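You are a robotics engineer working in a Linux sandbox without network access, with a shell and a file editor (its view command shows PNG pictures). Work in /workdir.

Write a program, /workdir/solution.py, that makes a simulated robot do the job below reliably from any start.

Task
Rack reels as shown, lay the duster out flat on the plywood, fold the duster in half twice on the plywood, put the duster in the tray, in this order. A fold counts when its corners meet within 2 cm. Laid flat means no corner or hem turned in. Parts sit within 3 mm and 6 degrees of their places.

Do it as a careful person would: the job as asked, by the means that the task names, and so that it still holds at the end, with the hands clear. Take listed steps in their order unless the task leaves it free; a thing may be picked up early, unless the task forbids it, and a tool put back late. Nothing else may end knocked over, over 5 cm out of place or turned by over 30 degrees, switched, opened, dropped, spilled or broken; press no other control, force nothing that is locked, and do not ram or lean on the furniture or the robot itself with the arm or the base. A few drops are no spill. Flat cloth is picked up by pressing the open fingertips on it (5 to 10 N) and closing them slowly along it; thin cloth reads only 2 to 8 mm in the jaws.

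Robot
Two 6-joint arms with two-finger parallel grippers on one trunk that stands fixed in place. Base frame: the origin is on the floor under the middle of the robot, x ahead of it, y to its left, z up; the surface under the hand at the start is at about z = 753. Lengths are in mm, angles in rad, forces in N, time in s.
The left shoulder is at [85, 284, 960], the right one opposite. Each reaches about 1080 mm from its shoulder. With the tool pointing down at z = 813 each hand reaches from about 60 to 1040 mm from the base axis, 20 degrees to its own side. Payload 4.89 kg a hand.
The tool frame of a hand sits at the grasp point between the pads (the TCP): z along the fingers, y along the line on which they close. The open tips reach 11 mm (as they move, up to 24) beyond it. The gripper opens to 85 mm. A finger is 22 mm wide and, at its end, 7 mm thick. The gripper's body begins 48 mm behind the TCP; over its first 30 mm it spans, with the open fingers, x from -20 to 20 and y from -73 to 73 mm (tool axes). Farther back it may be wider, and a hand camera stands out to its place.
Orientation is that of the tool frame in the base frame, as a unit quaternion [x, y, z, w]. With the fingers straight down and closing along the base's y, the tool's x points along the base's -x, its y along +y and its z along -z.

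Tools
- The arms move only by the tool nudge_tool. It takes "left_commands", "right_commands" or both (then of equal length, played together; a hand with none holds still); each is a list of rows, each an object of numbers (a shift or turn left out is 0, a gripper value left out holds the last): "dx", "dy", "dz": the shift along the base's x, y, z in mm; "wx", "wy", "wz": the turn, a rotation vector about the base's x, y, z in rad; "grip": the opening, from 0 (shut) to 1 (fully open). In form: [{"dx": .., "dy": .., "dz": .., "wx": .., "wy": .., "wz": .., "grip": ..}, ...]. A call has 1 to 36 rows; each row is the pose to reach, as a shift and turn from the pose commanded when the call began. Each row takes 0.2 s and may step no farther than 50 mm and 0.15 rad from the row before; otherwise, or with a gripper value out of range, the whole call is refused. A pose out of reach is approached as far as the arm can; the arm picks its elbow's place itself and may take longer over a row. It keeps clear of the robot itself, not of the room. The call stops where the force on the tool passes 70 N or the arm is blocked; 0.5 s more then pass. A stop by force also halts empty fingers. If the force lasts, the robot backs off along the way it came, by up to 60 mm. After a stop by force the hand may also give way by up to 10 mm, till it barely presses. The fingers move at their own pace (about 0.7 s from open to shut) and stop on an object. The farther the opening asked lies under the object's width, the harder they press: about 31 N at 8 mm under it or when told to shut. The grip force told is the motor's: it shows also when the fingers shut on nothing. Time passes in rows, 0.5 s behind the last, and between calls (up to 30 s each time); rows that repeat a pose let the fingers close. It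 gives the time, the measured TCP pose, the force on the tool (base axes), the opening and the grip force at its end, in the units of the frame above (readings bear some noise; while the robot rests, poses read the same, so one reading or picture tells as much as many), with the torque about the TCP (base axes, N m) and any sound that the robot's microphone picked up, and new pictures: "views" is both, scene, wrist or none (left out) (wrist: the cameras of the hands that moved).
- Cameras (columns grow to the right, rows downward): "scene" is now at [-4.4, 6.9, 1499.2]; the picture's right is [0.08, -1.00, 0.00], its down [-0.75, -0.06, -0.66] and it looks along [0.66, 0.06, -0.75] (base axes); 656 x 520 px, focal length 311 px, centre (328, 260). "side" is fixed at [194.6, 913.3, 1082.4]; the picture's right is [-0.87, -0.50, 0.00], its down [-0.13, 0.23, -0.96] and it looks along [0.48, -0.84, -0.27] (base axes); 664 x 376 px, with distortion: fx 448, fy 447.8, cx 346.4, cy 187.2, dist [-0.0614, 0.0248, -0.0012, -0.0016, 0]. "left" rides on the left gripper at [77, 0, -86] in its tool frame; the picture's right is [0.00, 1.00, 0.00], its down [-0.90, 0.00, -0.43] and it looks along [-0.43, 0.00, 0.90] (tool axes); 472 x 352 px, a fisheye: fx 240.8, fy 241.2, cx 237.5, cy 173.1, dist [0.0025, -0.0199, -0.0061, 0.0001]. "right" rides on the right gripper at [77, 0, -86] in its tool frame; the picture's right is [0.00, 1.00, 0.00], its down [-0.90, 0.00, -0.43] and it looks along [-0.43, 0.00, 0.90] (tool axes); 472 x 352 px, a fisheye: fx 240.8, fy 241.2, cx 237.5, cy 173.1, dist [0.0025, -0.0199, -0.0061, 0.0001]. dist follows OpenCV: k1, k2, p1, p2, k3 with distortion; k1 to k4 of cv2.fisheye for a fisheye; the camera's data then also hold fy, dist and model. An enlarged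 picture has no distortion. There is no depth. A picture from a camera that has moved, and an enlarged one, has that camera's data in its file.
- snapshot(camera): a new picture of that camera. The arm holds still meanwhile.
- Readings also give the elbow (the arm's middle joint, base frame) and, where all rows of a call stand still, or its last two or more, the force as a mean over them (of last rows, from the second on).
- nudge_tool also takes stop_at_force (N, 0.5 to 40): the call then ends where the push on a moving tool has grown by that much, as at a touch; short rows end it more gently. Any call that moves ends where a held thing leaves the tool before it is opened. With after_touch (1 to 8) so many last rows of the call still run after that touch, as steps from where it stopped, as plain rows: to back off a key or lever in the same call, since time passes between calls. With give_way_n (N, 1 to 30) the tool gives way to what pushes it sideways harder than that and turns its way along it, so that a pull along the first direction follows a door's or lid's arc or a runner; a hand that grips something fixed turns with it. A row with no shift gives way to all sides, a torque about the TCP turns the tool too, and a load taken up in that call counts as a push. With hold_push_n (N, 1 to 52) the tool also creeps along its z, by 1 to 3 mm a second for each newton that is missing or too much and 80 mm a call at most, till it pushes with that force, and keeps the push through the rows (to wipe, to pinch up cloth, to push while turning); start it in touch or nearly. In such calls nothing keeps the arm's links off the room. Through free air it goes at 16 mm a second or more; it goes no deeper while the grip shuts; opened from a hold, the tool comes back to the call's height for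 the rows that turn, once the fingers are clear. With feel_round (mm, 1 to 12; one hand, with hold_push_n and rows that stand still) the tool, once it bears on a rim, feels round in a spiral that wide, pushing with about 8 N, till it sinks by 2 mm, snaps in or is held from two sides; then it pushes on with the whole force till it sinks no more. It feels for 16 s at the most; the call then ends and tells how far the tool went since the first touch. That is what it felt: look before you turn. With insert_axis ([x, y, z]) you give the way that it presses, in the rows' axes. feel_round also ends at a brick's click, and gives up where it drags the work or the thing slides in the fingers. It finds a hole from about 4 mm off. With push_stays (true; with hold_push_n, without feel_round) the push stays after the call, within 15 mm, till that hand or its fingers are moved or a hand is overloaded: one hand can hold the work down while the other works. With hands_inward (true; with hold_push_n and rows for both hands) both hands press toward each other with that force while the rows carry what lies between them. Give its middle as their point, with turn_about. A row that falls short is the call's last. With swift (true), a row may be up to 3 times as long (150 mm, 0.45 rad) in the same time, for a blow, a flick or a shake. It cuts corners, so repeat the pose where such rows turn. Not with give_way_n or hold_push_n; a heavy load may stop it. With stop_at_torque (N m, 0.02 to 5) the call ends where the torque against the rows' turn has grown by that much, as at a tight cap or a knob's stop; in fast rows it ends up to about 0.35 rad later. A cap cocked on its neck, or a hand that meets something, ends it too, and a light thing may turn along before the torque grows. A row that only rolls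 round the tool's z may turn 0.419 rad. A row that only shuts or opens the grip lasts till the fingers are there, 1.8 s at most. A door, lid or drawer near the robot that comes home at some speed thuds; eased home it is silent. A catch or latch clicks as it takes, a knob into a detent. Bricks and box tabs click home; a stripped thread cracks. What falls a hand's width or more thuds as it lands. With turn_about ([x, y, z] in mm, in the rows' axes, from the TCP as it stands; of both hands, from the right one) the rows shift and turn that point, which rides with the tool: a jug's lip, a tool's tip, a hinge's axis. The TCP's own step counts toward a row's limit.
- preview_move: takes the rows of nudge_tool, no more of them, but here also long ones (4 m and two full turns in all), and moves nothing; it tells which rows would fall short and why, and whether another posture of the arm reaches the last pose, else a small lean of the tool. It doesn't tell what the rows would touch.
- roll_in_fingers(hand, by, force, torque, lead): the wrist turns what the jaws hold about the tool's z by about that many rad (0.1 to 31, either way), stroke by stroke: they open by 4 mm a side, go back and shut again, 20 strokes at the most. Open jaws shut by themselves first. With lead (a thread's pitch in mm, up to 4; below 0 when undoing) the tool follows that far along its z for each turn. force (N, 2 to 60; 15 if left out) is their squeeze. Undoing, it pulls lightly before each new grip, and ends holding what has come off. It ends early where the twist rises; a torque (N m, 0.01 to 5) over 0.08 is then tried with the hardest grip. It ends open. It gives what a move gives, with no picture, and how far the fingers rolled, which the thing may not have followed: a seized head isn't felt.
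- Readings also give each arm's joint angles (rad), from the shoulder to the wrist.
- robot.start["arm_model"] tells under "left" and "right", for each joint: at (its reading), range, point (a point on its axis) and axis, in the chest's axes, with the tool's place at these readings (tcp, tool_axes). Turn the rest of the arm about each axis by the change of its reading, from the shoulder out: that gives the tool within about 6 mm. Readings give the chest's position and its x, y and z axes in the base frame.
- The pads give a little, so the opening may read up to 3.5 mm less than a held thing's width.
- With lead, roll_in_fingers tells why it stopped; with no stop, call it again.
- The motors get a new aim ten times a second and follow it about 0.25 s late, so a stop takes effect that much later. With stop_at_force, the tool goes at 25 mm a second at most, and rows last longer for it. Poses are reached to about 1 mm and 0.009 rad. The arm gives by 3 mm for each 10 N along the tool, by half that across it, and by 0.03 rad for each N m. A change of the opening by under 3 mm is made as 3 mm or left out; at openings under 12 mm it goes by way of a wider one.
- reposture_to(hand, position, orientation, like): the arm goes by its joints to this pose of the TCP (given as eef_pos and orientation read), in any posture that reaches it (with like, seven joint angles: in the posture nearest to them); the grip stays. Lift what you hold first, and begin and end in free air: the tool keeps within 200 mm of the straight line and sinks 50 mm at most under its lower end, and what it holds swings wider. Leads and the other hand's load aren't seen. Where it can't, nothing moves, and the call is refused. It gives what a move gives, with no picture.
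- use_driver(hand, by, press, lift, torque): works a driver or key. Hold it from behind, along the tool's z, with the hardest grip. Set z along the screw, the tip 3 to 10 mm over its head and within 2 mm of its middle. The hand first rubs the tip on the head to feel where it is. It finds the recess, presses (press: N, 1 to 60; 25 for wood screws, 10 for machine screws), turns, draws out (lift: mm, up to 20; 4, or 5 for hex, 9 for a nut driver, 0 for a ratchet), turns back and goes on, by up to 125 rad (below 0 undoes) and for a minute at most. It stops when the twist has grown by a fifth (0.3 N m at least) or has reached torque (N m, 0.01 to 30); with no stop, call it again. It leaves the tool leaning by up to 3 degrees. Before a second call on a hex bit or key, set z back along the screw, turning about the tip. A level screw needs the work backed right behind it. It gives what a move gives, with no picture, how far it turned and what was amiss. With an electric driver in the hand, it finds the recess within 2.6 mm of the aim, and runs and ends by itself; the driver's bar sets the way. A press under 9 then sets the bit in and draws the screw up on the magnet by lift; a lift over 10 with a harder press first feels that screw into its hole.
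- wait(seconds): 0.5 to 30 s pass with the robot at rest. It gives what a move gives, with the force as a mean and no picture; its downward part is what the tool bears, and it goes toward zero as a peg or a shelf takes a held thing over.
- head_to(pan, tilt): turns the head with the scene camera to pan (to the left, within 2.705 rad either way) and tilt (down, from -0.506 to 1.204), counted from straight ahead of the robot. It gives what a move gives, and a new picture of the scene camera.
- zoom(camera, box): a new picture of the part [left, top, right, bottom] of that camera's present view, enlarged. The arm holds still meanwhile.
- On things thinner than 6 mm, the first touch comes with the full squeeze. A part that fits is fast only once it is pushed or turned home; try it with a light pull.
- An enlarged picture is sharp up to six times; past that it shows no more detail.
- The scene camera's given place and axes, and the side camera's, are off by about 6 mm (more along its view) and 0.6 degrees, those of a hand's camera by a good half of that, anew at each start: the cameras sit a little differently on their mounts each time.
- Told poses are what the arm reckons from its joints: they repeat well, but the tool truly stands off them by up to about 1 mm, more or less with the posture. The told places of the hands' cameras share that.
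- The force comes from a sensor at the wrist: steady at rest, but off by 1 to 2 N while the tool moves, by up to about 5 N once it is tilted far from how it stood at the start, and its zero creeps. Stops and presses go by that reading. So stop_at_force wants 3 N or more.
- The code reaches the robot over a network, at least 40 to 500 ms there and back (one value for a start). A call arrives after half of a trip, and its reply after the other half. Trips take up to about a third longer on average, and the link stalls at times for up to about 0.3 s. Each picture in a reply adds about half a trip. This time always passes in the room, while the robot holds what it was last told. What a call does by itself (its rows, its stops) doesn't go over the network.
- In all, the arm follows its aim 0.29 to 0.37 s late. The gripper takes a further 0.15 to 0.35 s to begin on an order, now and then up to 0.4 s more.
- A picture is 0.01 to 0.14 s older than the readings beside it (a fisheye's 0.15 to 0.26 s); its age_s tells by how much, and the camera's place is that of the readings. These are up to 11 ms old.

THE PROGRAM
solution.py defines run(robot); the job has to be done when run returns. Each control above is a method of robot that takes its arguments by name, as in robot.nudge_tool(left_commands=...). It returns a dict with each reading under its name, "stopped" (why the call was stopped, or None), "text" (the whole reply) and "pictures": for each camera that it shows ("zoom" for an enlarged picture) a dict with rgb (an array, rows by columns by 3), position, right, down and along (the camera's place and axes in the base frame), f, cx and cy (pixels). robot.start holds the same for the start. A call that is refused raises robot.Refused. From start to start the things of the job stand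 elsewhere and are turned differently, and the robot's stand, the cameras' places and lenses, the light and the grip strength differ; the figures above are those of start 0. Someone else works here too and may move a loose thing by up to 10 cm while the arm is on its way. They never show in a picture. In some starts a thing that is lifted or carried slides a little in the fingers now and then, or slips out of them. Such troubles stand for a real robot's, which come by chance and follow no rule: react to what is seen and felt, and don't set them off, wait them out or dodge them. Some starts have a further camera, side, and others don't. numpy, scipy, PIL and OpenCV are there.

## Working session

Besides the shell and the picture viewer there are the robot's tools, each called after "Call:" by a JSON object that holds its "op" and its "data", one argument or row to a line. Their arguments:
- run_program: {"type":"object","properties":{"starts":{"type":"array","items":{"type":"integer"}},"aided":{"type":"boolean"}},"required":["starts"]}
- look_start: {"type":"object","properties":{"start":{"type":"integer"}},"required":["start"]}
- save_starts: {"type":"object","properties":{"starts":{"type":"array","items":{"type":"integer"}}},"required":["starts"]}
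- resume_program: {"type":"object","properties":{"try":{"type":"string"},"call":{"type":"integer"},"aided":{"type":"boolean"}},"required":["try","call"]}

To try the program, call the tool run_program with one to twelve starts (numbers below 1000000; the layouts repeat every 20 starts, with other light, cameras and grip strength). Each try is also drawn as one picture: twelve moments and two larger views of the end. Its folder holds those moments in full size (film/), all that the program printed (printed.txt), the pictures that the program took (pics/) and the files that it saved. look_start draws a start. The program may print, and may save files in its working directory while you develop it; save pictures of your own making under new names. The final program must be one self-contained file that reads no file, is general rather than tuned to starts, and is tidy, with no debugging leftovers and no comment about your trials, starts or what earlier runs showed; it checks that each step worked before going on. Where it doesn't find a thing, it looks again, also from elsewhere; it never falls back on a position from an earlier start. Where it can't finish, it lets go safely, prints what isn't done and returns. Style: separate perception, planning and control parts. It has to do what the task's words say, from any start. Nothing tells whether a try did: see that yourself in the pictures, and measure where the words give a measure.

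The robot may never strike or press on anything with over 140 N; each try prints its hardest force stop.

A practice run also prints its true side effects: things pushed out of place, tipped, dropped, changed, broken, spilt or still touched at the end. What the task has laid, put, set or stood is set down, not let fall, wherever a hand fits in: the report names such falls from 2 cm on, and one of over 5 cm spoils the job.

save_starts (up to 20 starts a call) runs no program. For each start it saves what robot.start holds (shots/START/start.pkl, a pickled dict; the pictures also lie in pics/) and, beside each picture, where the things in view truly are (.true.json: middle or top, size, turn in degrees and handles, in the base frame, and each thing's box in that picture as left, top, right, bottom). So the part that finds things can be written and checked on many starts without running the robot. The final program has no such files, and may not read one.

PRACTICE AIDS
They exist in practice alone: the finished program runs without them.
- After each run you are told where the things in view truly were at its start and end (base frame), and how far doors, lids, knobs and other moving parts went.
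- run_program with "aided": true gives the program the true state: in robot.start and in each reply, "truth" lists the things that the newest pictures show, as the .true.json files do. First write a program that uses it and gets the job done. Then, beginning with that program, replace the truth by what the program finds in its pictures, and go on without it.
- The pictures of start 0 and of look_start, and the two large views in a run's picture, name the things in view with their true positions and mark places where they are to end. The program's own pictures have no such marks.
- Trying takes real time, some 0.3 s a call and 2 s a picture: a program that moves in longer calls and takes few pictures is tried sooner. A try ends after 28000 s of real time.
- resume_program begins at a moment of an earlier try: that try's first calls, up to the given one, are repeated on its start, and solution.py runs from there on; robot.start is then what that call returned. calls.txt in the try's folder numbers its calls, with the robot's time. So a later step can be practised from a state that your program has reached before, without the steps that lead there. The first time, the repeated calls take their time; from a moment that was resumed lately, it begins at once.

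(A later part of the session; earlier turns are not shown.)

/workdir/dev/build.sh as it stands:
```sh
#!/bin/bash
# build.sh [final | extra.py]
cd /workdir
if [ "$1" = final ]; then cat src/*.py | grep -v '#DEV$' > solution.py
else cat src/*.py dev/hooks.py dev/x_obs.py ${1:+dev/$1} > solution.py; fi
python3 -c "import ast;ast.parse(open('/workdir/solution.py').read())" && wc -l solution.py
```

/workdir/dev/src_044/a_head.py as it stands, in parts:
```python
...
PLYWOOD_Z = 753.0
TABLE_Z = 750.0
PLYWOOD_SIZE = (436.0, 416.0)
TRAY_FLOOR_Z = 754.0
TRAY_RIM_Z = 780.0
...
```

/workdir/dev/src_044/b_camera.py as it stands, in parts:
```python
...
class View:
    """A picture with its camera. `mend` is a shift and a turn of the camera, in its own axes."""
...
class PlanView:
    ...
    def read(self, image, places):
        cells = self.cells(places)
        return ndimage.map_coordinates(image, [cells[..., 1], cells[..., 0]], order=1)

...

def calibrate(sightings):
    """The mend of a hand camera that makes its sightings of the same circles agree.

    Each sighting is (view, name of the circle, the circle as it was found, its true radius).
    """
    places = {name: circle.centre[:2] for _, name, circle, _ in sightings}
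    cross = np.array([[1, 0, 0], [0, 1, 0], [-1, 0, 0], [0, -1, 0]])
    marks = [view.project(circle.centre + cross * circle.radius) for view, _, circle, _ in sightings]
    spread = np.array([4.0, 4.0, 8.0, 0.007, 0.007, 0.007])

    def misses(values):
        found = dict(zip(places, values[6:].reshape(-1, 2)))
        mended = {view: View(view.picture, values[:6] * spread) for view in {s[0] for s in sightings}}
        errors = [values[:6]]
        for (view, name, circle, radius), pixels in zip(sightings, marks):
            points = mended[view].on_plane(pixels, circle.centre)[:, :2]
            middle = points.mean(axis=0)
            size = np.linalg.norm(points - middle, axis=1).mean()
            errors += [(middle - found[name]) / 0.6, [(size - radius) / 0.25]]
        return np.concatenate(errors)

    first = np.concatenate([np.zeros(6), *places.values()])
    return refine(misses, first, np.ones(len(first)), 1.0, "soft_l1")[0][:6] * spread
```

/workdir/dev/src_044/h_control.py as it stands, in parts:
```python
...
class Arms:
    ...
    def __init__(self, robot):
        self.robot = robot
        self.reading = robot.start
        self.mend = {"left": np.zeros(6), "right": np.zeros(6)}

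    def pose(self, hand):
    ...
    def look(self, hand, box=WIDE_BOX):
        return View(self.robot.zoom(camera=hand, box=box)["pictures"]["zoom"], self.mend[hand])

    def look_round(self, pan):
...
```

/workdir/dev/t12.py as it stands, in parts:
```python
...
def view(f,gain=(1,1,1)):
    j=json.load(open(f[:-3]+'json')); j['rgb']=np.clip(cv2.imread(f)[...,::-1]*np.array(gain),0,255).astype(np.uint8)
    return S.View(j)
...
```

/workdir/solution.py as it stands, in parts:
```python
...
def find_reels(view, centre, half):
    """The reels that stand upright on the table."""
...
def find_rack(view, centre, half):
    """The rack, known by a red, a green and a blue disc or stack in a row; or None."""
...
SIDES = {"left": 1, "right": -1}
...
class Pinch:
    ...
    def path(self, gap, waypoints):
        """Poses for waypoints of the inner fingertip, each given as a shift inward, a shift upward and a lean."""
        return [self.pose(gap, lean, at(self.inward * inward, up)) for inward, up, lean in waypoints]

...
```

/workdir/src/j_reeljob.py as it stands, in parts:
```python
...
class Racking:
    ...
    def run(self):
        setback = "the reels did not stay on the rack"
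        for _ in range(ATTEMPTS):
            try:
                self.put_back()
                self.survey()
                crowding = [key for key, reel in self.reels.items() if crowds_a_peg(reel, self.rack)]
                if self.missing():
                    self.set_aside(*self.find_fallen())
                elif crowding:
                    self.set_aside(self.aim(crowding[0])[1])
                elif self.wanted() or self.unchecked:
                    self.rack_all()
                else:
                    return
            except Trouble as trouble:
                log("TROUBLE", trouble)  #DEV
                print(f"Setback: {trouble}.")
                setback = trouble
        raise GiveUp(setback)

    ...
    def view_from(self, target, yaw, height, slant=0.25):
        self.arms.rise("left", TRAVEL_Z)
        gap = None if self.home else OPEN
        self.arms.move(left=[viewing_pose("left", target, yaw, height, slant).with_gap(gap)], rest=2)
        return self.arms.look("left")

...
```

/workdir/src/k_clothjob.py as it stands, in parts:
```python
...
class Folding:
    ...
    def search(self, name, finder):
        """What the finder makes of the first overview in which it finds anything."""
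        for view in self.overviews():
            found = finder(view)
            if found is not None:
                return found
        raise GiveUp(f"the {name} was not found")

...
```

```bash
cd /workdir && python3 - <<'E'
def sub(p,a,b):
    s=open(p).read(); assert s.count(a)==1,(p,a); open(p,'w').write(s.replace(a,b))
sub('src/a_head.py','TABLE_Z = 750.0\n','TABLE_Z = 750.0\nTABLE_COLOUR = (1.095, 1.0, 0.855)  # red, green and blue as shares of green\n')
sub('src/b_camera.py','''def calibrate(sightings):''','''def colour_gains(view):
    """The gains that undo a camera's colour cast, from a view that shows mostly the bare table."""
    rgb = view.rgb.reshape(-1, 3) + 1.0
    return TABLE_COLOUR / np.median(rgb / rgb[:, 1:2], axis=0)


def calibrate(sightings):''')
sub('src/h_control.py','''        self.mend = {"left": np.zeros(6), "right": np.zeros(6)}
''','''        self.mend = {hand: np.zeros(6) for hand in SIDES}
        self.gains = {hand: np.ones(3) for hand in SIDES}
''')
sub('src/h_control.py','''        return View(self.robot.zoom(camera=hand, box=box)["pictures"]["zoom"], self.mend[hand])
''','''        picture = self.robot.zoom(camera=hand, box=box)["pictures"]["zoom"]
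        return View({**picture, "rgb": picture["rgb"] * self.gains[hand]}, self.mend[hand])
''')
sub('src/j_reeljob.py','''        setback = "the reels did not stay on the rack"
''','''        self.arms.gains["left"] = colour_gains(self.view_from(self.area, 0.0, 420))
        setback = "the reels did not stay on the rack"
''')
E
dev/build.sh final; cat > dev/t15.py <<'E'
import sys,glob,json,cv2,numpy as np
sys.path.insert(0,'/workdir'); sys.path.insert(0,'/workdir/dev')
import solution as S
from multiprocessing import Pool
def load(f,k):
    j=json.load(open(f[:-3]+'json')); im=cv2.imread(f)[...,::-1].astype(np.float32); rng=np.random.default_rng(0)
    if k=='warm': im=im*np.exp([.2,0,-.15])
    if k=='cool': im=im*np.exp([-.2,0,.15])
    if k=='blur1': im=cv2.GaussianBlur(im,(0,0),1.0)
    if k=='blur1.5': im=cv2.GaussianBlur(im,(0,0),1.5)
    if k=='noise': im=im+cv2.GaussianBlur(rng.normal(0,14,im.shape).astype(np.float32),(0,0),0.7)
    if k=='pale': im=im.mean(2,keepdims=True)*0.25+im*0.75
    if k=='bright': im=im*1.3
    j['rgb']=np.clip(im,0,255).astype(np.uint8); return j
def one(d):
    Z=sorted(f for f in glob.glob(d+'/pics/*_zoom.png')); out=d[-3:]
    for k in sys.argv[2].split(','):
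        g=S.colour_gains(S.View(load(Z[0],k)))
        def V(f): j=load(f,k); return S.View({**j,'rgb':j['rgb']*g})
        v=V(Z[0]); c=v.position[:2]+[105,0]; R=S.find_reels(v,c,400)
        n=len({(r.colour,r.size) for r in R}); rk=S.find_rack(v,c,400)
        v=V(Z[-8]); rk2=S.find_rack(v,v.position[:2]+[105,0],400)
        out+=f' | {k} {n}/{len(R)} {rk and "".join(map(str,rk.levels))} {rk2 and "".join(map(str,rk2.levels))}'
    return out
if __name__=='__main__':
    with Pool(2) as p:
        for o in p.imap(one,sorted(glob.glob(f'runs/{sys.argv[1]}_*'))): print(o,flush=True)
E
time python3 dev/t15.py 049 0,warm,cool,blur1,blur1.5,noise,pale,bright
```

```text
1510 solution.py
220 | 0 9/9 000 333 | warm 9/9 000 333 | cool 9/9 000 333 | blur1 9/9 000 333 | blur1.5 5/5 000 333 | noise 9/9 None 333 | pale 9/9 000 333 | bright 9/9 000 333
221 | 0 9/9 000 333 | warm 9/9 000 333 | cool 9/9 000 333 | blur1 9/9 000 333 | blur1.5 2/2 000 333 | noise 9/9 000 333 | pale 9/9 000 333 | bright 9/9 000 333
222 | 0 9/9 000 333 | warm 9/9 000 333 | cool 9/9 000 333 | blur1 7/7 000 333 | blur1.5 2/2 000 None | noise 9/9 None 333 | pale 9/9 000 333 | bright 9/9 000 333
223 | 0 9/9 000 333 | warm 9/9 000 333 | cool 9/9 000 333 | blur1 9/9 000 333 | blur1.5 3/3 000 333 | noise 9/9 None 333 | pale 9/9 000 333 | bright 9/9 000 333
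224 | 0 9/9 000 333 | warm 9/9 000 333 | cool 9/9 000 333 | blur1 9/9 000 333 | blur1.5 7/7 000 None | noise 9/9 000 333 | pale 9/9 000 333 | bright 9/9 000 333
225 | 0 9/9 000 333 | warm 9/9 000 333 | cool 9/9 000 333 | blur1 9/9 000 333 | blur1.5 7/7 000 333 | noise 9/9 000 333 | pale 9/9 000 333 | bright 9/9 000 333
226 | 0 9/9 000 333 | warm 9/9 000 333 | cool 9/9 000 333 | blur1 8/8 000 333 | blur1.5 5/5 000 333 | noise 9/9 000 333 | pale 8/8 000 333 | bright 9/9 None 333
227 | 0 9/9 000 333 | warm 9/9 000 333 | cool 9/9 000 333 | blur1 9/9 000 333 | blur1.5 6/6 000 333 | noise 9/9 000 333 | pale 9/9 000 333 | bright 9/9 000 333
228 | 0 5/5 000 333 | warm 5/5 000 333 | cool 5/5 000 333 | blur1 5/5 000 333 | blur1.5 5/5 000 None | noise 5/5 000 333 | pale 5/5 000 333 | bright 5/5 000 333
229 | 0 9/9 000 333 | warm 9/9 000 333 | cool 9/9 000 333 | blur1 9/9 000 333 | blur1.5 6/6 000 333 | noise 9/9 000 333 | pale 9/9 000 333 | bright 9/9 000 333
real	4m59.568s
user	9m37.819s
sys	0m7.476s
```

Call:
{"op": "save_starts", "data": {
  "starts": [300,301,302,303,304,305,306,307,308,309,310,311,312,313,314,315,316,317,318,319]
}}

```text
shots/300: start.pkl, pics/000_scene.true.json, pics/000_right.true.json, pics/000_left.true.json, pics/000_side.true.json
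shots/301: start.pkl, pics/000_scene.true.json, pics/000_right.true.json, pics/000_left.true.json, pics/000_side.true.json
shots/302: start.pkl, pics/000_scene.true.json, pics/000_right.true.json, pics/000_left.true.json, pics/000_side.true.json
shots/303: start.pkl, pics/000_scene.true.json, pics/000_right.true.json, pics/000_left.true.json, pics/000_side.true.json
shots/304: start.pkl, pics/000_scene.true.json, pics/000_right.true.json, pics/000_left.true.json, pics/000_side.true.json
shots/305: start.pkl, pics/000_scene.true.json, pics/000_right.true.json, pics/000_left.true.json, pics/000_side.true.json
shots/306: start.pkl, pics/000_scene.true.json, pics/000_right.true.json, pics/000_left.true.json, pics/000_side.true.json
shots/307: start.pkl, pics/000_scene.true.json, pics/000_right.true.json, pics/000_left.true.json, pics/000_side.true.json
shots/308: start.pkl, pics/000_scene.true.json, pics/000_right.true.json, pics/000_left.true.json, pics/000_side.true.json
shots/309: start.pkl, pics/000_scene.true.json, pics/000_right.true.json, pics/000_left.true.json, pics/000_side.true.json
shots/310: start.pkl, pics/000_scene.true.json, pics/000_right.true.json, pics/000_left.true.json, pics/000_side.true.json
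shots/311: start.pkl, pics/000_scene.true.json, pics/000_right.true.json, pics/000_left.true.json, pics/000_side.true.json
shots/312: start.pkl, pics/000_scene.true.json, pics/000_right.true.json, pics/000_left.true.json, pics/000_side.true.json
shots/313: start.pkl, pics/000_scene.true.json, pics/000_right.true.json, pics/000_left.true.json, pics/000_side.true.json
shots/314: start.pkl, pics/000_scene.true.json, pics/000_right.true.json, pics/000_left.true.json, pics/000_side.true.json
shots/315: start.pkl, pics/000_scene.true.json, pics/000_right.true.json, pics/000_left.true.json, pics/000_side.true.json
shots/316: start.pkl, pics/000_scene.true.json, pics/000_right.true.json, pics/000_left.true.json, pics/000_side.true.json
shots/317: start.pkl, pics/000_scene.true.json, pics/000_right.true.json, pics/000_left.true.json, pics/000_side.true.json
shots/318: start.pkl, pics/000_scene.true.json, pics/000_right.true.json, pics/000_left.true.json, pics/000_side.true.json
shots/319: start.pkl, pics/000_scene.true.json, pics/000_right.true.json, pics/000_left.true.json, pics/000_side.true.json
```

```bash
cd /workdir; ls shots | tr '\n' ' '; ls shots/300 shots/300/pics
```

```text
0 1 10 11 12 13 14 15 16 17 18 19 2 3 300 301 302 303 304 305 306 307 308 309 310 311 312 313 314 315 316 317 318 319 4 5 6 7 8 9 shots/300:
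pics
start.pkl

shots/300/pics:
000_left.json
000_left.png
000_left.true.json
000_right.json
000_right.png
000_right.true.json
000_scene.json
000_scene.png
000_scene.true.json
000_side.json
000_side.png
000_side.true.json
```

```bash
cd /workdir && cat > dev/t16.py <<'E'
import glob,cv2,numpy as np,re
from scipy import ndimage
np.set_printoptions(precision=2,suppress=True,linewidth=200)
D={}
for d in sorted(glob.glob('runs/*_start*'))+glob.glob('shots/*'):
    s=int(re.search(r'(\d+)$',d).group(1))
    if d.startswith('runs') and int(d[5:8]) in (46,47): continue
    if glob.glob(d+'/pics/000_left.png') and (s not in D or d.startswith('shots')): D[s]=d
print(len(D))
for cam in ('left','right','scene'):
    R=[]
    for s,d in D.items():
        f=f'{d}/pics/000_{cam}.png'; im=cv2.imread(f)
        if im is None: continue
        im=im[...,::-1].astype(np.float32); h,w=im.shape[:2]; im=im[h//8:-h//8,w//5:-w//5]; g=im.mean(2)
        g1,g3=[ndimage.gaussian_gradient_magnitude(g,k) for k in (0.7,2.5)]
        m=g3>np.percentile(g3,95); sharp=np.sqrt((g1[m]**2).mean()/(g3[m]**2).mean())
        flat=g3<np.percentile(g3,40); noise=np.std((im-cv2.GaussianBlur(im,(0,0),2))[flat])
        c=np.median(np.log((im+1)/(im[...,1:2]+1)).reshape(-1,3),0)
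        R.append([s,sharp,noise,np.median(g),c[0]-c[2],c[0]+c[2]])
    R=np.array(R); print(cam,'sharp noise level warm magenta: mean',R.mean(0)[1:],'sd',R.std(0)[1:])
    for k,nm in enumerate(('sharp','noise','level','warm','magenta'),1):
        o=R[np.argsort(R[:,k])]; print('  ',nm,[(int(a),round(float(b),2)) for a,b in o[:4,[0,k]]],'...',[(int(a),round(float(b),2)) for a,b in o[-4:,[0,k]]])
E
python3 dev/t16.py
```

```text
101
left sharp noise level warm magenta: mean [  2.08   3.27 128.45   0.26  -0.07] sd [ 0.14  0.54 12.43  0.07  0.03]
   sharp [(41, 1.74), (28, 1.8), (222, 1.8), (47, 1.82)] ... [(8, 2.31), (15, 2.35), (40, 2.37), (34, 2.38)]
   noise [(28, 2.1), (114, 2.21), (66, 2.31), (41, 2.36)] ... [(65, 4.24), (69, 4.39), (302, 4.57), (0, 4.86)]
   level [(227, 98.33), (33, 98.67), (10, 101.33), (13, 105.33)] ... [(19, 151.33), (6, 152.67), (21, 161.33), (110, 170.0)]
   warm [(61, 0.12), (112, 0.13), (8, 0.14), (20, 0.15)] ... [(13, 0.36), (12, 0.36), (311, 0.42), (227, 0.57)]
   magenta [(311, -0.15), (303, -0.12), (42, -0.12), (46, -0.11)] ... [(65, -0.01), (227, 0.01), (15, 0.01), (12, 0.03)]
right sharp noise level warm magenta: mean [  1.94   2.97 134.46   0.52  -0.15] sd [ 0.14  0.44 13.62  0.07  0.03]
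   sharp [(10, 1.64), (12, 1.65), (308, 1.67), (0, 1.68)] ... [(34, 2.2), (220, 2.21), (1, 2.24), (33, 2.26)]
   noise [(10, 1.8), (313, 1.94), (46, 2.22), (60, 2.3)] ... [(312, 3.8), (303, 3.91), (28, 3.94), (36, 4.19)]
   level [(38, 103.67), (13, 108.33), (310, 108.33), (10, 109.0)] ... [(55, 161.33), (19, 161.67), (69, 172.0), (0, 173.0)]
   warm [(22, 0.24), (222, 0.31), (10, 0.34), (30, 0.37)] ... [(28, 0.62), (25, 0.64), (224, 0.64), (65, 0.69)]
   magenta [(305, -0.22), (316, -0.22), (224, -0.19), (317, -0.19)] ... [(30, -0.06), (222, -0.06), (10, -0.05), (22, -0.03)]
scene sharp noise level warm magenta: mean [  2.43   5.12 111.25   0.22  -0.06] sd [0.15 0.81 9.84 0.07 0.03]
   sharp [(22, 2.2), (62, 2.2), (44, 2.2), (310, 2.22)] ... [(35, 2.68), (67, 2.68), (117, 2.7), (38, 2.74)]
   noise [(5, 2.99), (114, 3.69), (227, 3.7), (113, 3.73)] ... [(221, 6.67), (28, 6.71), (222, 6.83), (55, 7.66)]
   level [(67, 89.33), (306, 90.0), (13, 90.33), (5, 91.33)] ... [(226, 132.33), (315, 132.67), (28, 133.33), (55, 137.0)]
   warm [(20, 0.08), (22, 0.08), (69, 0.08), (12, 0.09)] ... [(316, 0.35), (5, 0.35), (224, 0.37), (60, 0.42)]
   magenta [(305, -0.15), (224, -0.11), (36, -0.1), (66, -0.1)] ... [(22, -0.01), (11, -0.01), (112, -0.0), (60, -0.0)]
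```

```bash
cd /workdir && dev/build.sh final && cp solution.py dev/final_v3.py && awk 'length>120' solution.py
```

```text
1510 solution.py
```

Call:
{"op": "run_program", "data": {
  "starts": [227,311,302,305,316,308,310,313],
  "aided": false
}}

```text
start 227: the program ran to its end; ended at 368 s after 172 calls; force stops 0; side effects: none; picture: runs/051_start227/film.png
truly, at the start (base frame, mm): reel rack middle [743.0, 297.0, 795.0], turned 88.0 degrees; large red reel middle [625.0, 305.0, 762.0], turned -119.0 degrees; large green reel middle [584.0, 200.0, 762.0], turned -57.0 degrees; large blue reel middle [636.0, 417.0, 762.0], turned -7.0 degrees; medium red reel middle [472.0, 404.0, 762.0], turned -54.0 degrees; medium green reel middle [543.0, 439.0, 762.0], turned -96.0 degrees; medium blue reel middle [841.0, 285.0, 762.0], turned 47.0 degrees; small red reel middle [550.0, 315.0, 762.0], turned -114.0 degrees; small green reel middle [485.0, 244.0, 762.0], turned 23.0 degrees; small blue reel middle [494.0, 167.0, 763.0], turned -39.0 degrees; duster middle [711.0, -9.0, 771.0], its own corners [[673.0, 35.0, 756.0], [668.0, -77.0, 759.0], [769.0, -127.0, 757.0], [720.0, 129.0, 757.0]], 36% lying open; plywood top [655.0, -60.0, 753.0], turned -90.0 degrees; tray top [563.0, -404.0, 754.0], turned -88.0 degrees; tray middle [563.0, -404.0, 765.0], turned -88.0 degrees
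truly, at the end (base frame, mm): reel rack middle [743.0, 297.0, 795.0], turned 88.0 degrees; large red reel middle [740.0, 222.0, 771.0], turned -92.0 degrees; large green reel middle [743.0, 298.0, 771.0], turned -92.0 degrees; large blue reel middle [746.0, 373.0, 771.0], turned -2.0 degrees; medium red reel middle [741.0, 222.0, 795.0], turned -93.0 degrees; medium green reel middle [743.0, 298.0, 795.0], turned -92.0 degrees; medium blue reel middle [747.0, 374.0, 795.0], turned 87.0 degrees; small red reel middle [741.0, 222.0, 819.0], turned -93.0 degrees; small green reel middle [744.0, 298.0, 819.0], turned -2.0 degrees; small blue reel middle [746.0, 374.0, 819.0], turned -3.0 degrees; duster middle [551.0, -405.0, 766.0], its own corners [[478.0, -477.0, 778.0], [474.0, -479.0, 758.0], [477.0, -484.0, 764.0], [482.0, -490.0, 773.0]], 26% lying open; plywood top [655.0, -60.0, 753.0], turned -90.0 degrees; tray top [563.0, -404.0, 754.0], turned -88.0 degrees; tray middle [563.0, -404.0, 765.0], turned -88.0 degrees; plug middle [716.0, -545.0, 768.0], turned 67.0 degrees; wire coil middle [778.0, -548.0, 800.0], turned -83.0 degrees
The reels are racked, and the duster lies folded in the tray.

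start 311: the program ran to its end; ended at 373 s after 173 calls; force stops 0; side effects: none; picture: runs/051_start311/film.png
truly, at the start (base frame, mm): reel rack middle [840.0, 302.0, 795.0], turned -104.0 degrees; large red reel middle [716.0, 294.0, 762.0], turned -59.0 degrees; large green reel middle [698.0, 205.0, 762.0], turned -101.0 degrees; large blue reel middle [719.0, 400.0, 762.0], turned 87.0 degrees; medium red reel middle [588.0, 212.0, 762.0], turned 64.0 degrees; medium green reel middle [592.0, 369.0, 762.0], turned 22.0 degrees; medium blue reel middle [624.0, 285.0, 762.0], turned -102.0 degrees; small red reel middle [522.0, 380.0, 762.0], turned -33.0 degrees; small green reel middle [651.0, 442.0, 762.0], turned 111.0 degrees; small blue reel middle [543.0, 288.0, 762.0], turned 58.0 degrees; duster middle [727.0, -49.0, 770.0], its own corners [[702.0, 0.0, 756.0], [670.0, -106.0, 758.0], [752.0, -186.0, 759.0], [799.0, 80.0, 757.0]], 39% lying open; plywood top [705.0, -60.0, 753.0], turned -90.0 degrees; tray top [628.0, -402.0, 754.0], turned -90.0 degrees; tray middle [628.0, -402.0, 765.0], turned -90.0 degrees
truly, at the end (base frame, mm): reel rack middle [840.0, 302.0, 795.0], turned -104.0 degrees; large red reel middle [858.0, 376.0, 771.0], turned -14.0 degrees; large green reel middle [839.0, 302.0, 771.0], turned -104.0 degrees; large blue reel middle [821.0, 229.0, 771.0], turned 76.0 degrees; medium red reel middle [859.0, 376.0, 795.0], turned 76.0 degrees; medium green reel middle [840.0, 302.0, 795.0], turned -15.0 degrees; medium blue reel middle [821.0, 228.0, 795.0], turned -104.0 degrees; small red reel middle [859.0, 376.0, 819.0], turned -14.0 degrees; small green reel middle [840.0, 302.0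, 819.0], turned 76.0 degrees; small blue reel middle [822.0, 229.0, 819.0], turned 76.0 degrees; duster middle [620.0, -401.0, 766.0], its own corners [[544.0, -473.0, 775.0], [547.0, -472.0, 757.0], [547.0, -485.0, 760.0], [547.0, -484.0, 766.0]], 26% lying open; plywood top [705.0, -60.0, 753.0], turned -90.0 degrees; tray top [628.0, -402.0, 754.0], turned -90.0 degrees; tray middle [628.0, -402.0, 765.0], turned -90.0 degrees
The reels are racked, and the duster lies folded in the tray.

start 302: the program ran to its end; ended at 338 s after 173 calls; force stops 0; side effects: none; picture: runs/051_start302/film.png
truly, at the start (base frame, mm): reel rack middle [839.0, 442.0, 795.0], turned -86.0 degrees; large red reel middle [729.0, 441.0, 762.0], turned -90.0 degrees; large green reel middle [710.0, 355.0, 762.0], turned -88.0 degrees; large blue reel middle [729.0, 540.0, 762.0], turned -77.0 degrees; medium red reel middle [555.0, 321.0, 764.0], turned 141.0 degrees; medium green reel middle [610.0, 566.0, 762.0], turned -7.0 degrees; medium blue reel middle [619.0, 463.0, 762.0], turned -75.0 degrees; small red reel middle [537.0, 562.0, 762.0], turned -83.0 degrees; small green reel middle [538.0, 485.0, 762.0], turned 32.0 degrees; small blue reel middle [529.0, 390.0, 762.0], turned -67.0 degrees; duster middle [719.0, 56.0, 771.0], its own corners [[683.0, 93.0, 756.0], [662.0, -6.0, 756.0], [779.0, -77.0, 757.0], [744.0, 188.0, 757.0]], 37% lying open; plywood top [705.0, 90.0, 753.0], turned -90.0 degrees; tray top [628.0, -252.0, 754.0], turned -90.0 degrees; tray middle [628.0, -252.0, 765.0], turned -90.0 degrees
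truly, at the end (base frame, mm): reel rack middle [839.0, 442.0, 795.0], turned -86.0 degrees; large red reel middle [834.0, 518.0, 771.0], turned -87.0 degrees; large green reel middle [839.0, 443.0, 771.0], turned -86.0 degrees; large blue reel middle [843.0, 367.0, 771.0], turned -86.0 degrees; medium red reel middle [834.0, 518.0, 795.0], turned -177.0 degrees; medium green reel middle [839.0, 442.0, 795.0], turned 3.0 degrees; medium blue reel middle [844.0, 367.0, 795.0], turned -87.0 degrees; small red reel middle [834.0, 519.0, 819.0], turned -87.0 degrees; small green reel middle [839.0, 443.0, 819.0], turned 93.0 degrees; small blue reel middle [843.0, 367.0, 819.0], turned -87.0 degrees; duster middle [626.0, -251.0, 766.0], its own corners [[550.0, -321.0, 775.0], [549.0, -323.0, 757.0], [555.0, -332.0, 763.0], [552.0, -332.0, 773.0]], 26% lying open; plywood top [705.0, 90.0, 753.0], turned -90.0 degrees; tray top [628.0, -252.0, 754.0], turned -90.0 degrees; tray middle [628.0, -252.0, 765.0], turned -90.0 degrees
The reels are racked, and the duster lies folded in the tray.

start 305: the program ran to its end; ended at 372 s after 173 calls; force stops 0; side effects: none; picture: runs/051_start305/film.png
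truly, at the start (base frame, mm): reel rack middle [753.0, 402.0, 795.0], turned -94.0 degrees; large red reel middle [641.0, 426.0, 762.0], turned -72.0 degrees; large green reel middle [620.0, 327.0, 762.0], turned -79.0 degrees; large blue reel middle [634.0, 522.0, 762.0], turned 55.0 degrees; medium red reel middle [510.0, 314.0, 762.0], turned -3.0 degrees; medium green reel middle [451.0, 465.0, 762.0], turned -84.0 degrees; medium blue reel middle [433.0, 535.0, 762.0], turned 21.0 degrees; small red reel middle [530.0, 420.0, 762.0], turned -31.0 degrees; small green reel middle [530.0, 482.0, 762.0], turned 163.0 degrees; small blue reel middle [440.0, 363.0, 762.0], turned -61.0 degrees; duster middle [650.0, 16.0, 770.0], its own corners [[617.0, 61.0, 756.0], [594.0, -44.0, 756.0], [702.0, -116.0, 757.0], [686.0, 147.0, 758.0]], 38% lying open; plywood top [605.0, 40.0, 753.0], turned -90.0 degrees; tray top [522.0, -309.0, 754.0], turned -87.0 degrees; tray middle [522.0, -309.0, 765.0], turned -87.0 degrees; leaflet middle [933.0, 317.0, 883.0], turned -87.0 degrees
truly, at the end (base frame, mm): reel rack middle [753.0, 402.0, 795.0], turned -94.0 degrees; large red reel middle [758.0, 478.0, 771.0], turned -94.0 degrees; large green reel middle [753.0, 403.0, 771.0], turned -94.0 degrees; large blue reel middle [747.0, 326.0, 771.0], turned 86.0 degrees; medium red reel middle [759.0, 478.0, 795.0], turned -4.0 degrees; medium green reel middle [753.0, 403.0, 795.0], turned -94.0 degrees; medium blue reel middle [748.0, 326.0, 795.0], turned 86.0 degrees; small red reel middle [759.0, 478.0, 819.0], turned -5.0 degrees; small green reel middle [754.0, 403.0, 819.0], turned 176.0 degrees; small blue reel middle [747.0, 326.0, 819.0], turned -94.0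 degrees; duster middle [513.0, -301.0, 766.0], its own corners [[442.0, -375.0, 775.0], [439.0, -375.0, 759.0], [446.0, -384.0, 763.0], [443.0, -387.0, 771.0]], 26% lying open; plywood top [605.0, 40.0, 753.0], turned -90.0 degrees; tray top [522.0, -309.0, 754.0], turned -87.0 degrees; tray middle [522.0, -309.0, 765.0], turned -87.0 degrees; plug middle [666.0, -445.0, 768.0], turned 67.0 degrees; wire coil middle [728.0, -448.0, 800.0], turned -83.0 degrees
The reels are racked, and the duster lies folded in the tray.

start 316: the program ran to its end; ended at 385 s after 185 calls; force stops 0; side effects: none; picture: runs/051_start316/film.png
truly, at the start (base frame, mm): reel rack middle [694.0, 244.0, 795.0], turned -91.0 degrees; large red reel middle [576.0, 286.0, 762.0], turned -9.0 degrees; large green reel middle [555.0, 159.0, 762.0], turned -86.0 degrees; large blue reel middle [593.0, 368.0, 762.0], turned 79.0 degrees; medium red reel middle [467.0, 299.0, 762.0], turned -166.0 degrees; medium green reel middle [797.0, 330.0, 762.0], turned -14.0 degrees; medium blue reel middle [788.0, 199.0, 762.0], turned -75.0 degrees; small red reel middle [519.0, 386.0, 762.0], turned -13.0 degrees; small green reel middle [427.0, 237.0, 762.0], turned 101.0 degrees; small blue reel middle [445.0, 144.0, 762.0], turned 46.0 degrees; duster middle [624.0, -72.0, 771.0], its own corners [[602.0, -22.0, 756.0], [556.0, -119.0, 756.0], [641.0, -203.0, 757.0], [672.0, 53.0, 757.0]], 35% lying open; plywood top [605.0, -110.0, 753.0], turned -90.0 degrees; tray top [528.0, -452.0, 754.0], turned -90.0 degrees; tray middle [528.0, -452.0, 765.0], turned -90.0 degrees
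truly, at the end (base frame, mm): reel rack middle [694.0, 244.0, 795.0], turned -91.0 degrees; large red reel middle [696.0, 320.0, 771.0], turned -1.0 degrees; large green reel middle [694.0, 243.0, 771.0], turned -91.0 degrees; large blue reel middle [692.0, 168.0, 771.0], turned 89.0 degrees; medium red reel middle [696.0, 320.0, 795.0], turned 179.0 degrees; medium green reel middle [694.0, 243.0, 795.0], turned -1.0 degrees; medium blue reel middle [692.0, 168.0, 795.0], turned -91.0 degrees; small red reel middle [696.0, 320.0, 819.0], turned -2.0 degrees; small green reel middle [695.0, 243.0, 819.0], turned 89.0 degrees; small blue reel middle [692.0, 168.0, 819.0], turned 89.0 degrees; duster middle [520.0, -451.0, 766.0], its own corners [[444.0, -522.0, 776.0], [444.0, -525.0, 757.0], [449.0, -532.0, 763.0], [445.0, -533.0, 768.0]], 27% lying open; plywood top [605.0, -110.0, 753.0], turned -90.0 degrees; tray top [528.0, -452.0, 754.0], turned -90.0 degrees; tray middle [528.0, -452.0, 765.0], turned -90.0 degrees; plug middle [666.0, -595.0, 768.0], turned 67.0 degrees; wire coil middle [728.0, -598.0, 800.0], turned -83.0 degrees
Setback: the jaws did not close on the small blue reel.
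The reels are racked, and the duster lies folded in the tray.

start 308: the program ran to its end; ended at 376 s after 171 calls; force stops 0; side effects: none; picture: runs/051_start308/film.png
truly, at the start (base frame, mm): reel rack middle [699.0, 345.0, 795.0], turned 69.0 degrees; large red reel middle [485.0, 346.0, 762.0], turned 70.0 degrees; large green reel middle [544.0, 249.0, 762.0], turned -93.0 degrees; large blue reel middle [568.0, 444.0, 762.0], turned -81.0 degrees; medium red reel middle [472.0, 254.0, 762.0], turned -87.0 degrees; medium green reel middle [472.0, 451.0, 762.0], turned -14.0 degrees; medium blue reel middle [360.0, 450.0, 762.0], turned -10.0 degrees; small red reel middle [375.0, 268.0, 762.0], turned -126.0 degrees; small green reel middle [412.0, 345.0, 762.0], turned -106.0 degrees; small blue reel middle [353.0, 378.0, 762.0], turned -166.0 degrees; duster middle [558.0, -7.0, 771.0], its own corners [[507.0, 24.0, 756.0], [526.0, -88.0, 761.0], [656.0, -113.0, 757.0], [571.0, 138.0, 757.0]], 38% lying open; plywood top [555.0, -10.0, 753.0], turned -90.0 degrees; tray top [471.0, -384.0, 754.0], turned -89.0 degrees; shard middle [708.0, -376.0, 757.0], turned 147.0 degrees; shard middle [683.0, -416.0, 754.0], turned 168.0 degrees; relay middle [694.0, -461.0, 791.0], turned -13.0 degrees
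truly, at the end (base frame, mm): reel rack middle [699.0, 345.0, 795.0], turned 69.0 degrees; large red reel middle [671.0, 274.0, 771.0], turned 69.0 degrees; large green reel middle [699.0, 345.0, 771.0], turned -111.0 degrees; large blue reel middle [726.0, 416.0, 771.0], turned -111.0 degrees; medium red reel middle [672.0, 274.0, 795.0], turned -111.0 degrees; medium green reel middle [700.0, 345.0, 795.0], turned -22.0 degrees; medium blue reel middle [726.0, 416.0, 795.0], turned -22.0 degrees; small red reel middle [672.0, 274.0, 819.0], turned -111.0 degrees; small green reel middle [700.0, 345.0, 819.0], turned -112.0 degrees; small blue reel middle [726.0, 416.0, 819.0], turned 158.0 degrees; duster middle [469.0, -381.0, 766.0], its own corners [[397.0, -454.0, 778.0], [393.0, -454.0, 758.0], [397.0, -465.0, 763.0], [399.0, -467.0, 768.0]], 27% lying open; plywood top [555.0, -10.0, 753.0], turned -90.0 degrees; tray top [471.0, -384.0, 754.0], turned -89.0 degrees; tray middle [471.0, -384.0, 765.0], turned -89.0 degrees; plug middle [616.0, -495.0, 768.0], turned 67.0 degrees; wire coil middle [678.0, -498.0, 800.0], turned -83.0 degrees
The reels are racked, and the duster lies folded in the tray.

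start 310: the program ran to its end; ended at 479 s after 200 calls; force stops 0; side effects: none; picture: runs/051_start310/film.png
truly, at the start (base frame, mm): reel rack middle [863.0, 461.0, 795.0], turned -88.0 degrees; large red reel middle [715.0, 450.0, 762.0], turned 114.0 degrees; large green reel middle [730.0, 363.0, 762.0], turned -81.0 degrees; large blue reel middle [708.0, 530.0, 762.0], turned -90.0 degrees; medium red reel middle [640.0, 325.0, 762.0], turned 98.0 degrees; medium green reel middle [629.0, 515.0, 762.0], turned -86.0 degrees; medium blue reel middle [596.0, 403.0, 762.0], turned -126.0 degrees; small red reel middle [561.0, 504.0, 762.0], turned -135.0 degrees; small green reel middle [715.0, 596.0, 762.0], turned 148.0 degrees; small blue reel middle [506.0, 349.0, 762.0], turned -164.0 degrees; duster middle [697.0, 126.0, 770.0], its own corners [[642.0, 155.0, 756.0], [659.0, 43.0, 756.0], [787.0, 7.0, 756.0], [703.0, 269.0, 757.0]], 39% lying open; plywood top [705.0, 90.0, 753.0], turned -90.0 degrees; tray top [628.0, -252.0, 754.0], turned -90.0 degrees; tray middle [628.0, -252.0, 765.0], turned -90.0 degrees
truly, at the end (base frame, mm): reel rack middle [863.0, 461.0, 795.0], turned -88.0 degrees; large red reel middle [861.0, 538.0, 771.0], turned 92.0 degrees; large green reel middle [863.0, 462.0, 771.0], turned -87.0 degrees; large blue reel middle [865.0, 386.0, 771.0], turned -178.0 degrees; medium red reel middle [861.0, 538.0, 795.0], turned 91.0 degrees; medium green reel middle [863.0, 461.0, 795.0], turned -88.0 degrees; medium blue reel middle [866.0, 386.0, 795.0], turned -87.0 degrees; small red reel middle [861.0, 538.0, 819.0], turned -178.0 degrees; small green reel middle [863.0, 462.0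, 819.0], turned -179.0 degrees; small blue reel middle [866.0, 386.0, 819.0], turned -178.0 degrees; duster middle [627.0, -249.0, 766.0], its own corners [[550.0, -319.0, 777.0], [552.0, -324.0, 759.0], [555.0, -328.0, 765.0], [553.0, -331.0, 772.0]], 26% lying open; plywood top [705.0, 90.0, 753.0], turned -90.0 degrees; tray top [628.0, -252.0, 754.0], turned -90.0 degrees; tray middle [628.0, -252.0, 765.0], turned -90.0 degrees
Setback: a move was cut short: stopped in row 7 (left hand): the held thing left the tool; the commanded pose is now the measured one.
Setback: a move was cut short: stopped in row 7 (left hand): the held thing left the tool; the commanded pose is now the measured one.
Setback: the jaws did not close on the small blue reel.
The reels are racked, and the duster lies folded in the tray.

start 313: the program ran to its end; ended at 436 s after 184 calls; force stops 0; side effects: none; picture: runs/051_start313/film.png
truly, at the start (base frame, mm): reel rack middle [804.0, 438.0, 795.0], turned -90.0 degrees; large red reel middle [624.0, 399.0, 762.0], turned 102.0 degrees; large green reel middle [531.0, 352.0, 762.0], turned -171.0 degrees; large blue reel middle [712.0, 412.0, 762.0], turned -160.0 degrees; medium red reel middle [544.0, 585.0, 762.0], turned 88.0 degrees; medium green reel middle [551.0, 512.0, 762.0], turned 55.0 degrees; medium blue reel middle [884.0, 401.0, 762.0], turned -116.0 degrees; small red reel middle [693.0, 570.0, 762.0], turned 137.0 degrees; small green reel middle [556.0, 434.0, 762.0], turned -77.0 degrees; small blue reel middle [698.0, 322.0, 762.0], turned 85.0 degrees; duster middle [778.0, 54.0, 771.0], its own corners [[737.0, 102.0, 756.0], [729.0, -10.0, 756.0], [833.0, -74.0, 757.0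], [814.0, 189.0, 757.0]], 37% lying open; plywood top [705.0, 90.0, 753.0], turned -90.0 degrees; tray top [624.0, -263.0, 754.0], turned -90.0 degrees; tray middle [624.0, -263.0, 765.0], turned -90.0 degrees
truly, at the end (base frame, mm): reel rack middle [804.0, 438.0, 795.0], turned -90.0 degrees; large red reel middle [805.0, 514.0, 771.0], turned 90.0 degrees; large green reel middle [805.0, 438.0, 771.0], turned 180.0 degrees; large blue reel middle [805.0, 362.0, 771.0], turned 179.0 degrees; medium red reel middle [805.0, 514.0, 795.0], turned 89.0 degrees; medium green reel middle [805.0, 438.0, 795.0], turned 90.0 degrees; medium blue reel middle [805.0, 362.0, 795.0], turned -90.0 degrees; small red reel middle [805.0, 514.0, 819.0], turned 180.0 degrees; small green reel middle [805.0, 437.0, 819.0], turned -90.0 degrees; small blue reel middle [805.0, 362.0, 819.0], turned 89.0 degrees; duster middle [619.0, -258.0, 766.0], its own corners [[545.0, -330.0, 777.0], [542.0, -331.0, 757.0], [548.0, -341.0, 763.0], [547.0, -341.0, 772.0]], 27% lying open; plywood top [705.0, 90.0, 753.0], turned -90.0 degrees; tray top [624.0, -263.0, 754.0], turned -90.0 degrees; tray middle [624.0, -263.0, 765.0], turned -90.0 degrees
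Setback: the jaws did not close on the medium blue reel.
The reels are racked, and the duster lies folded in the tray.
```

```bash
cd /workdir && cmp solution.py dev/final_v3.py
```

```text
(no output)
```

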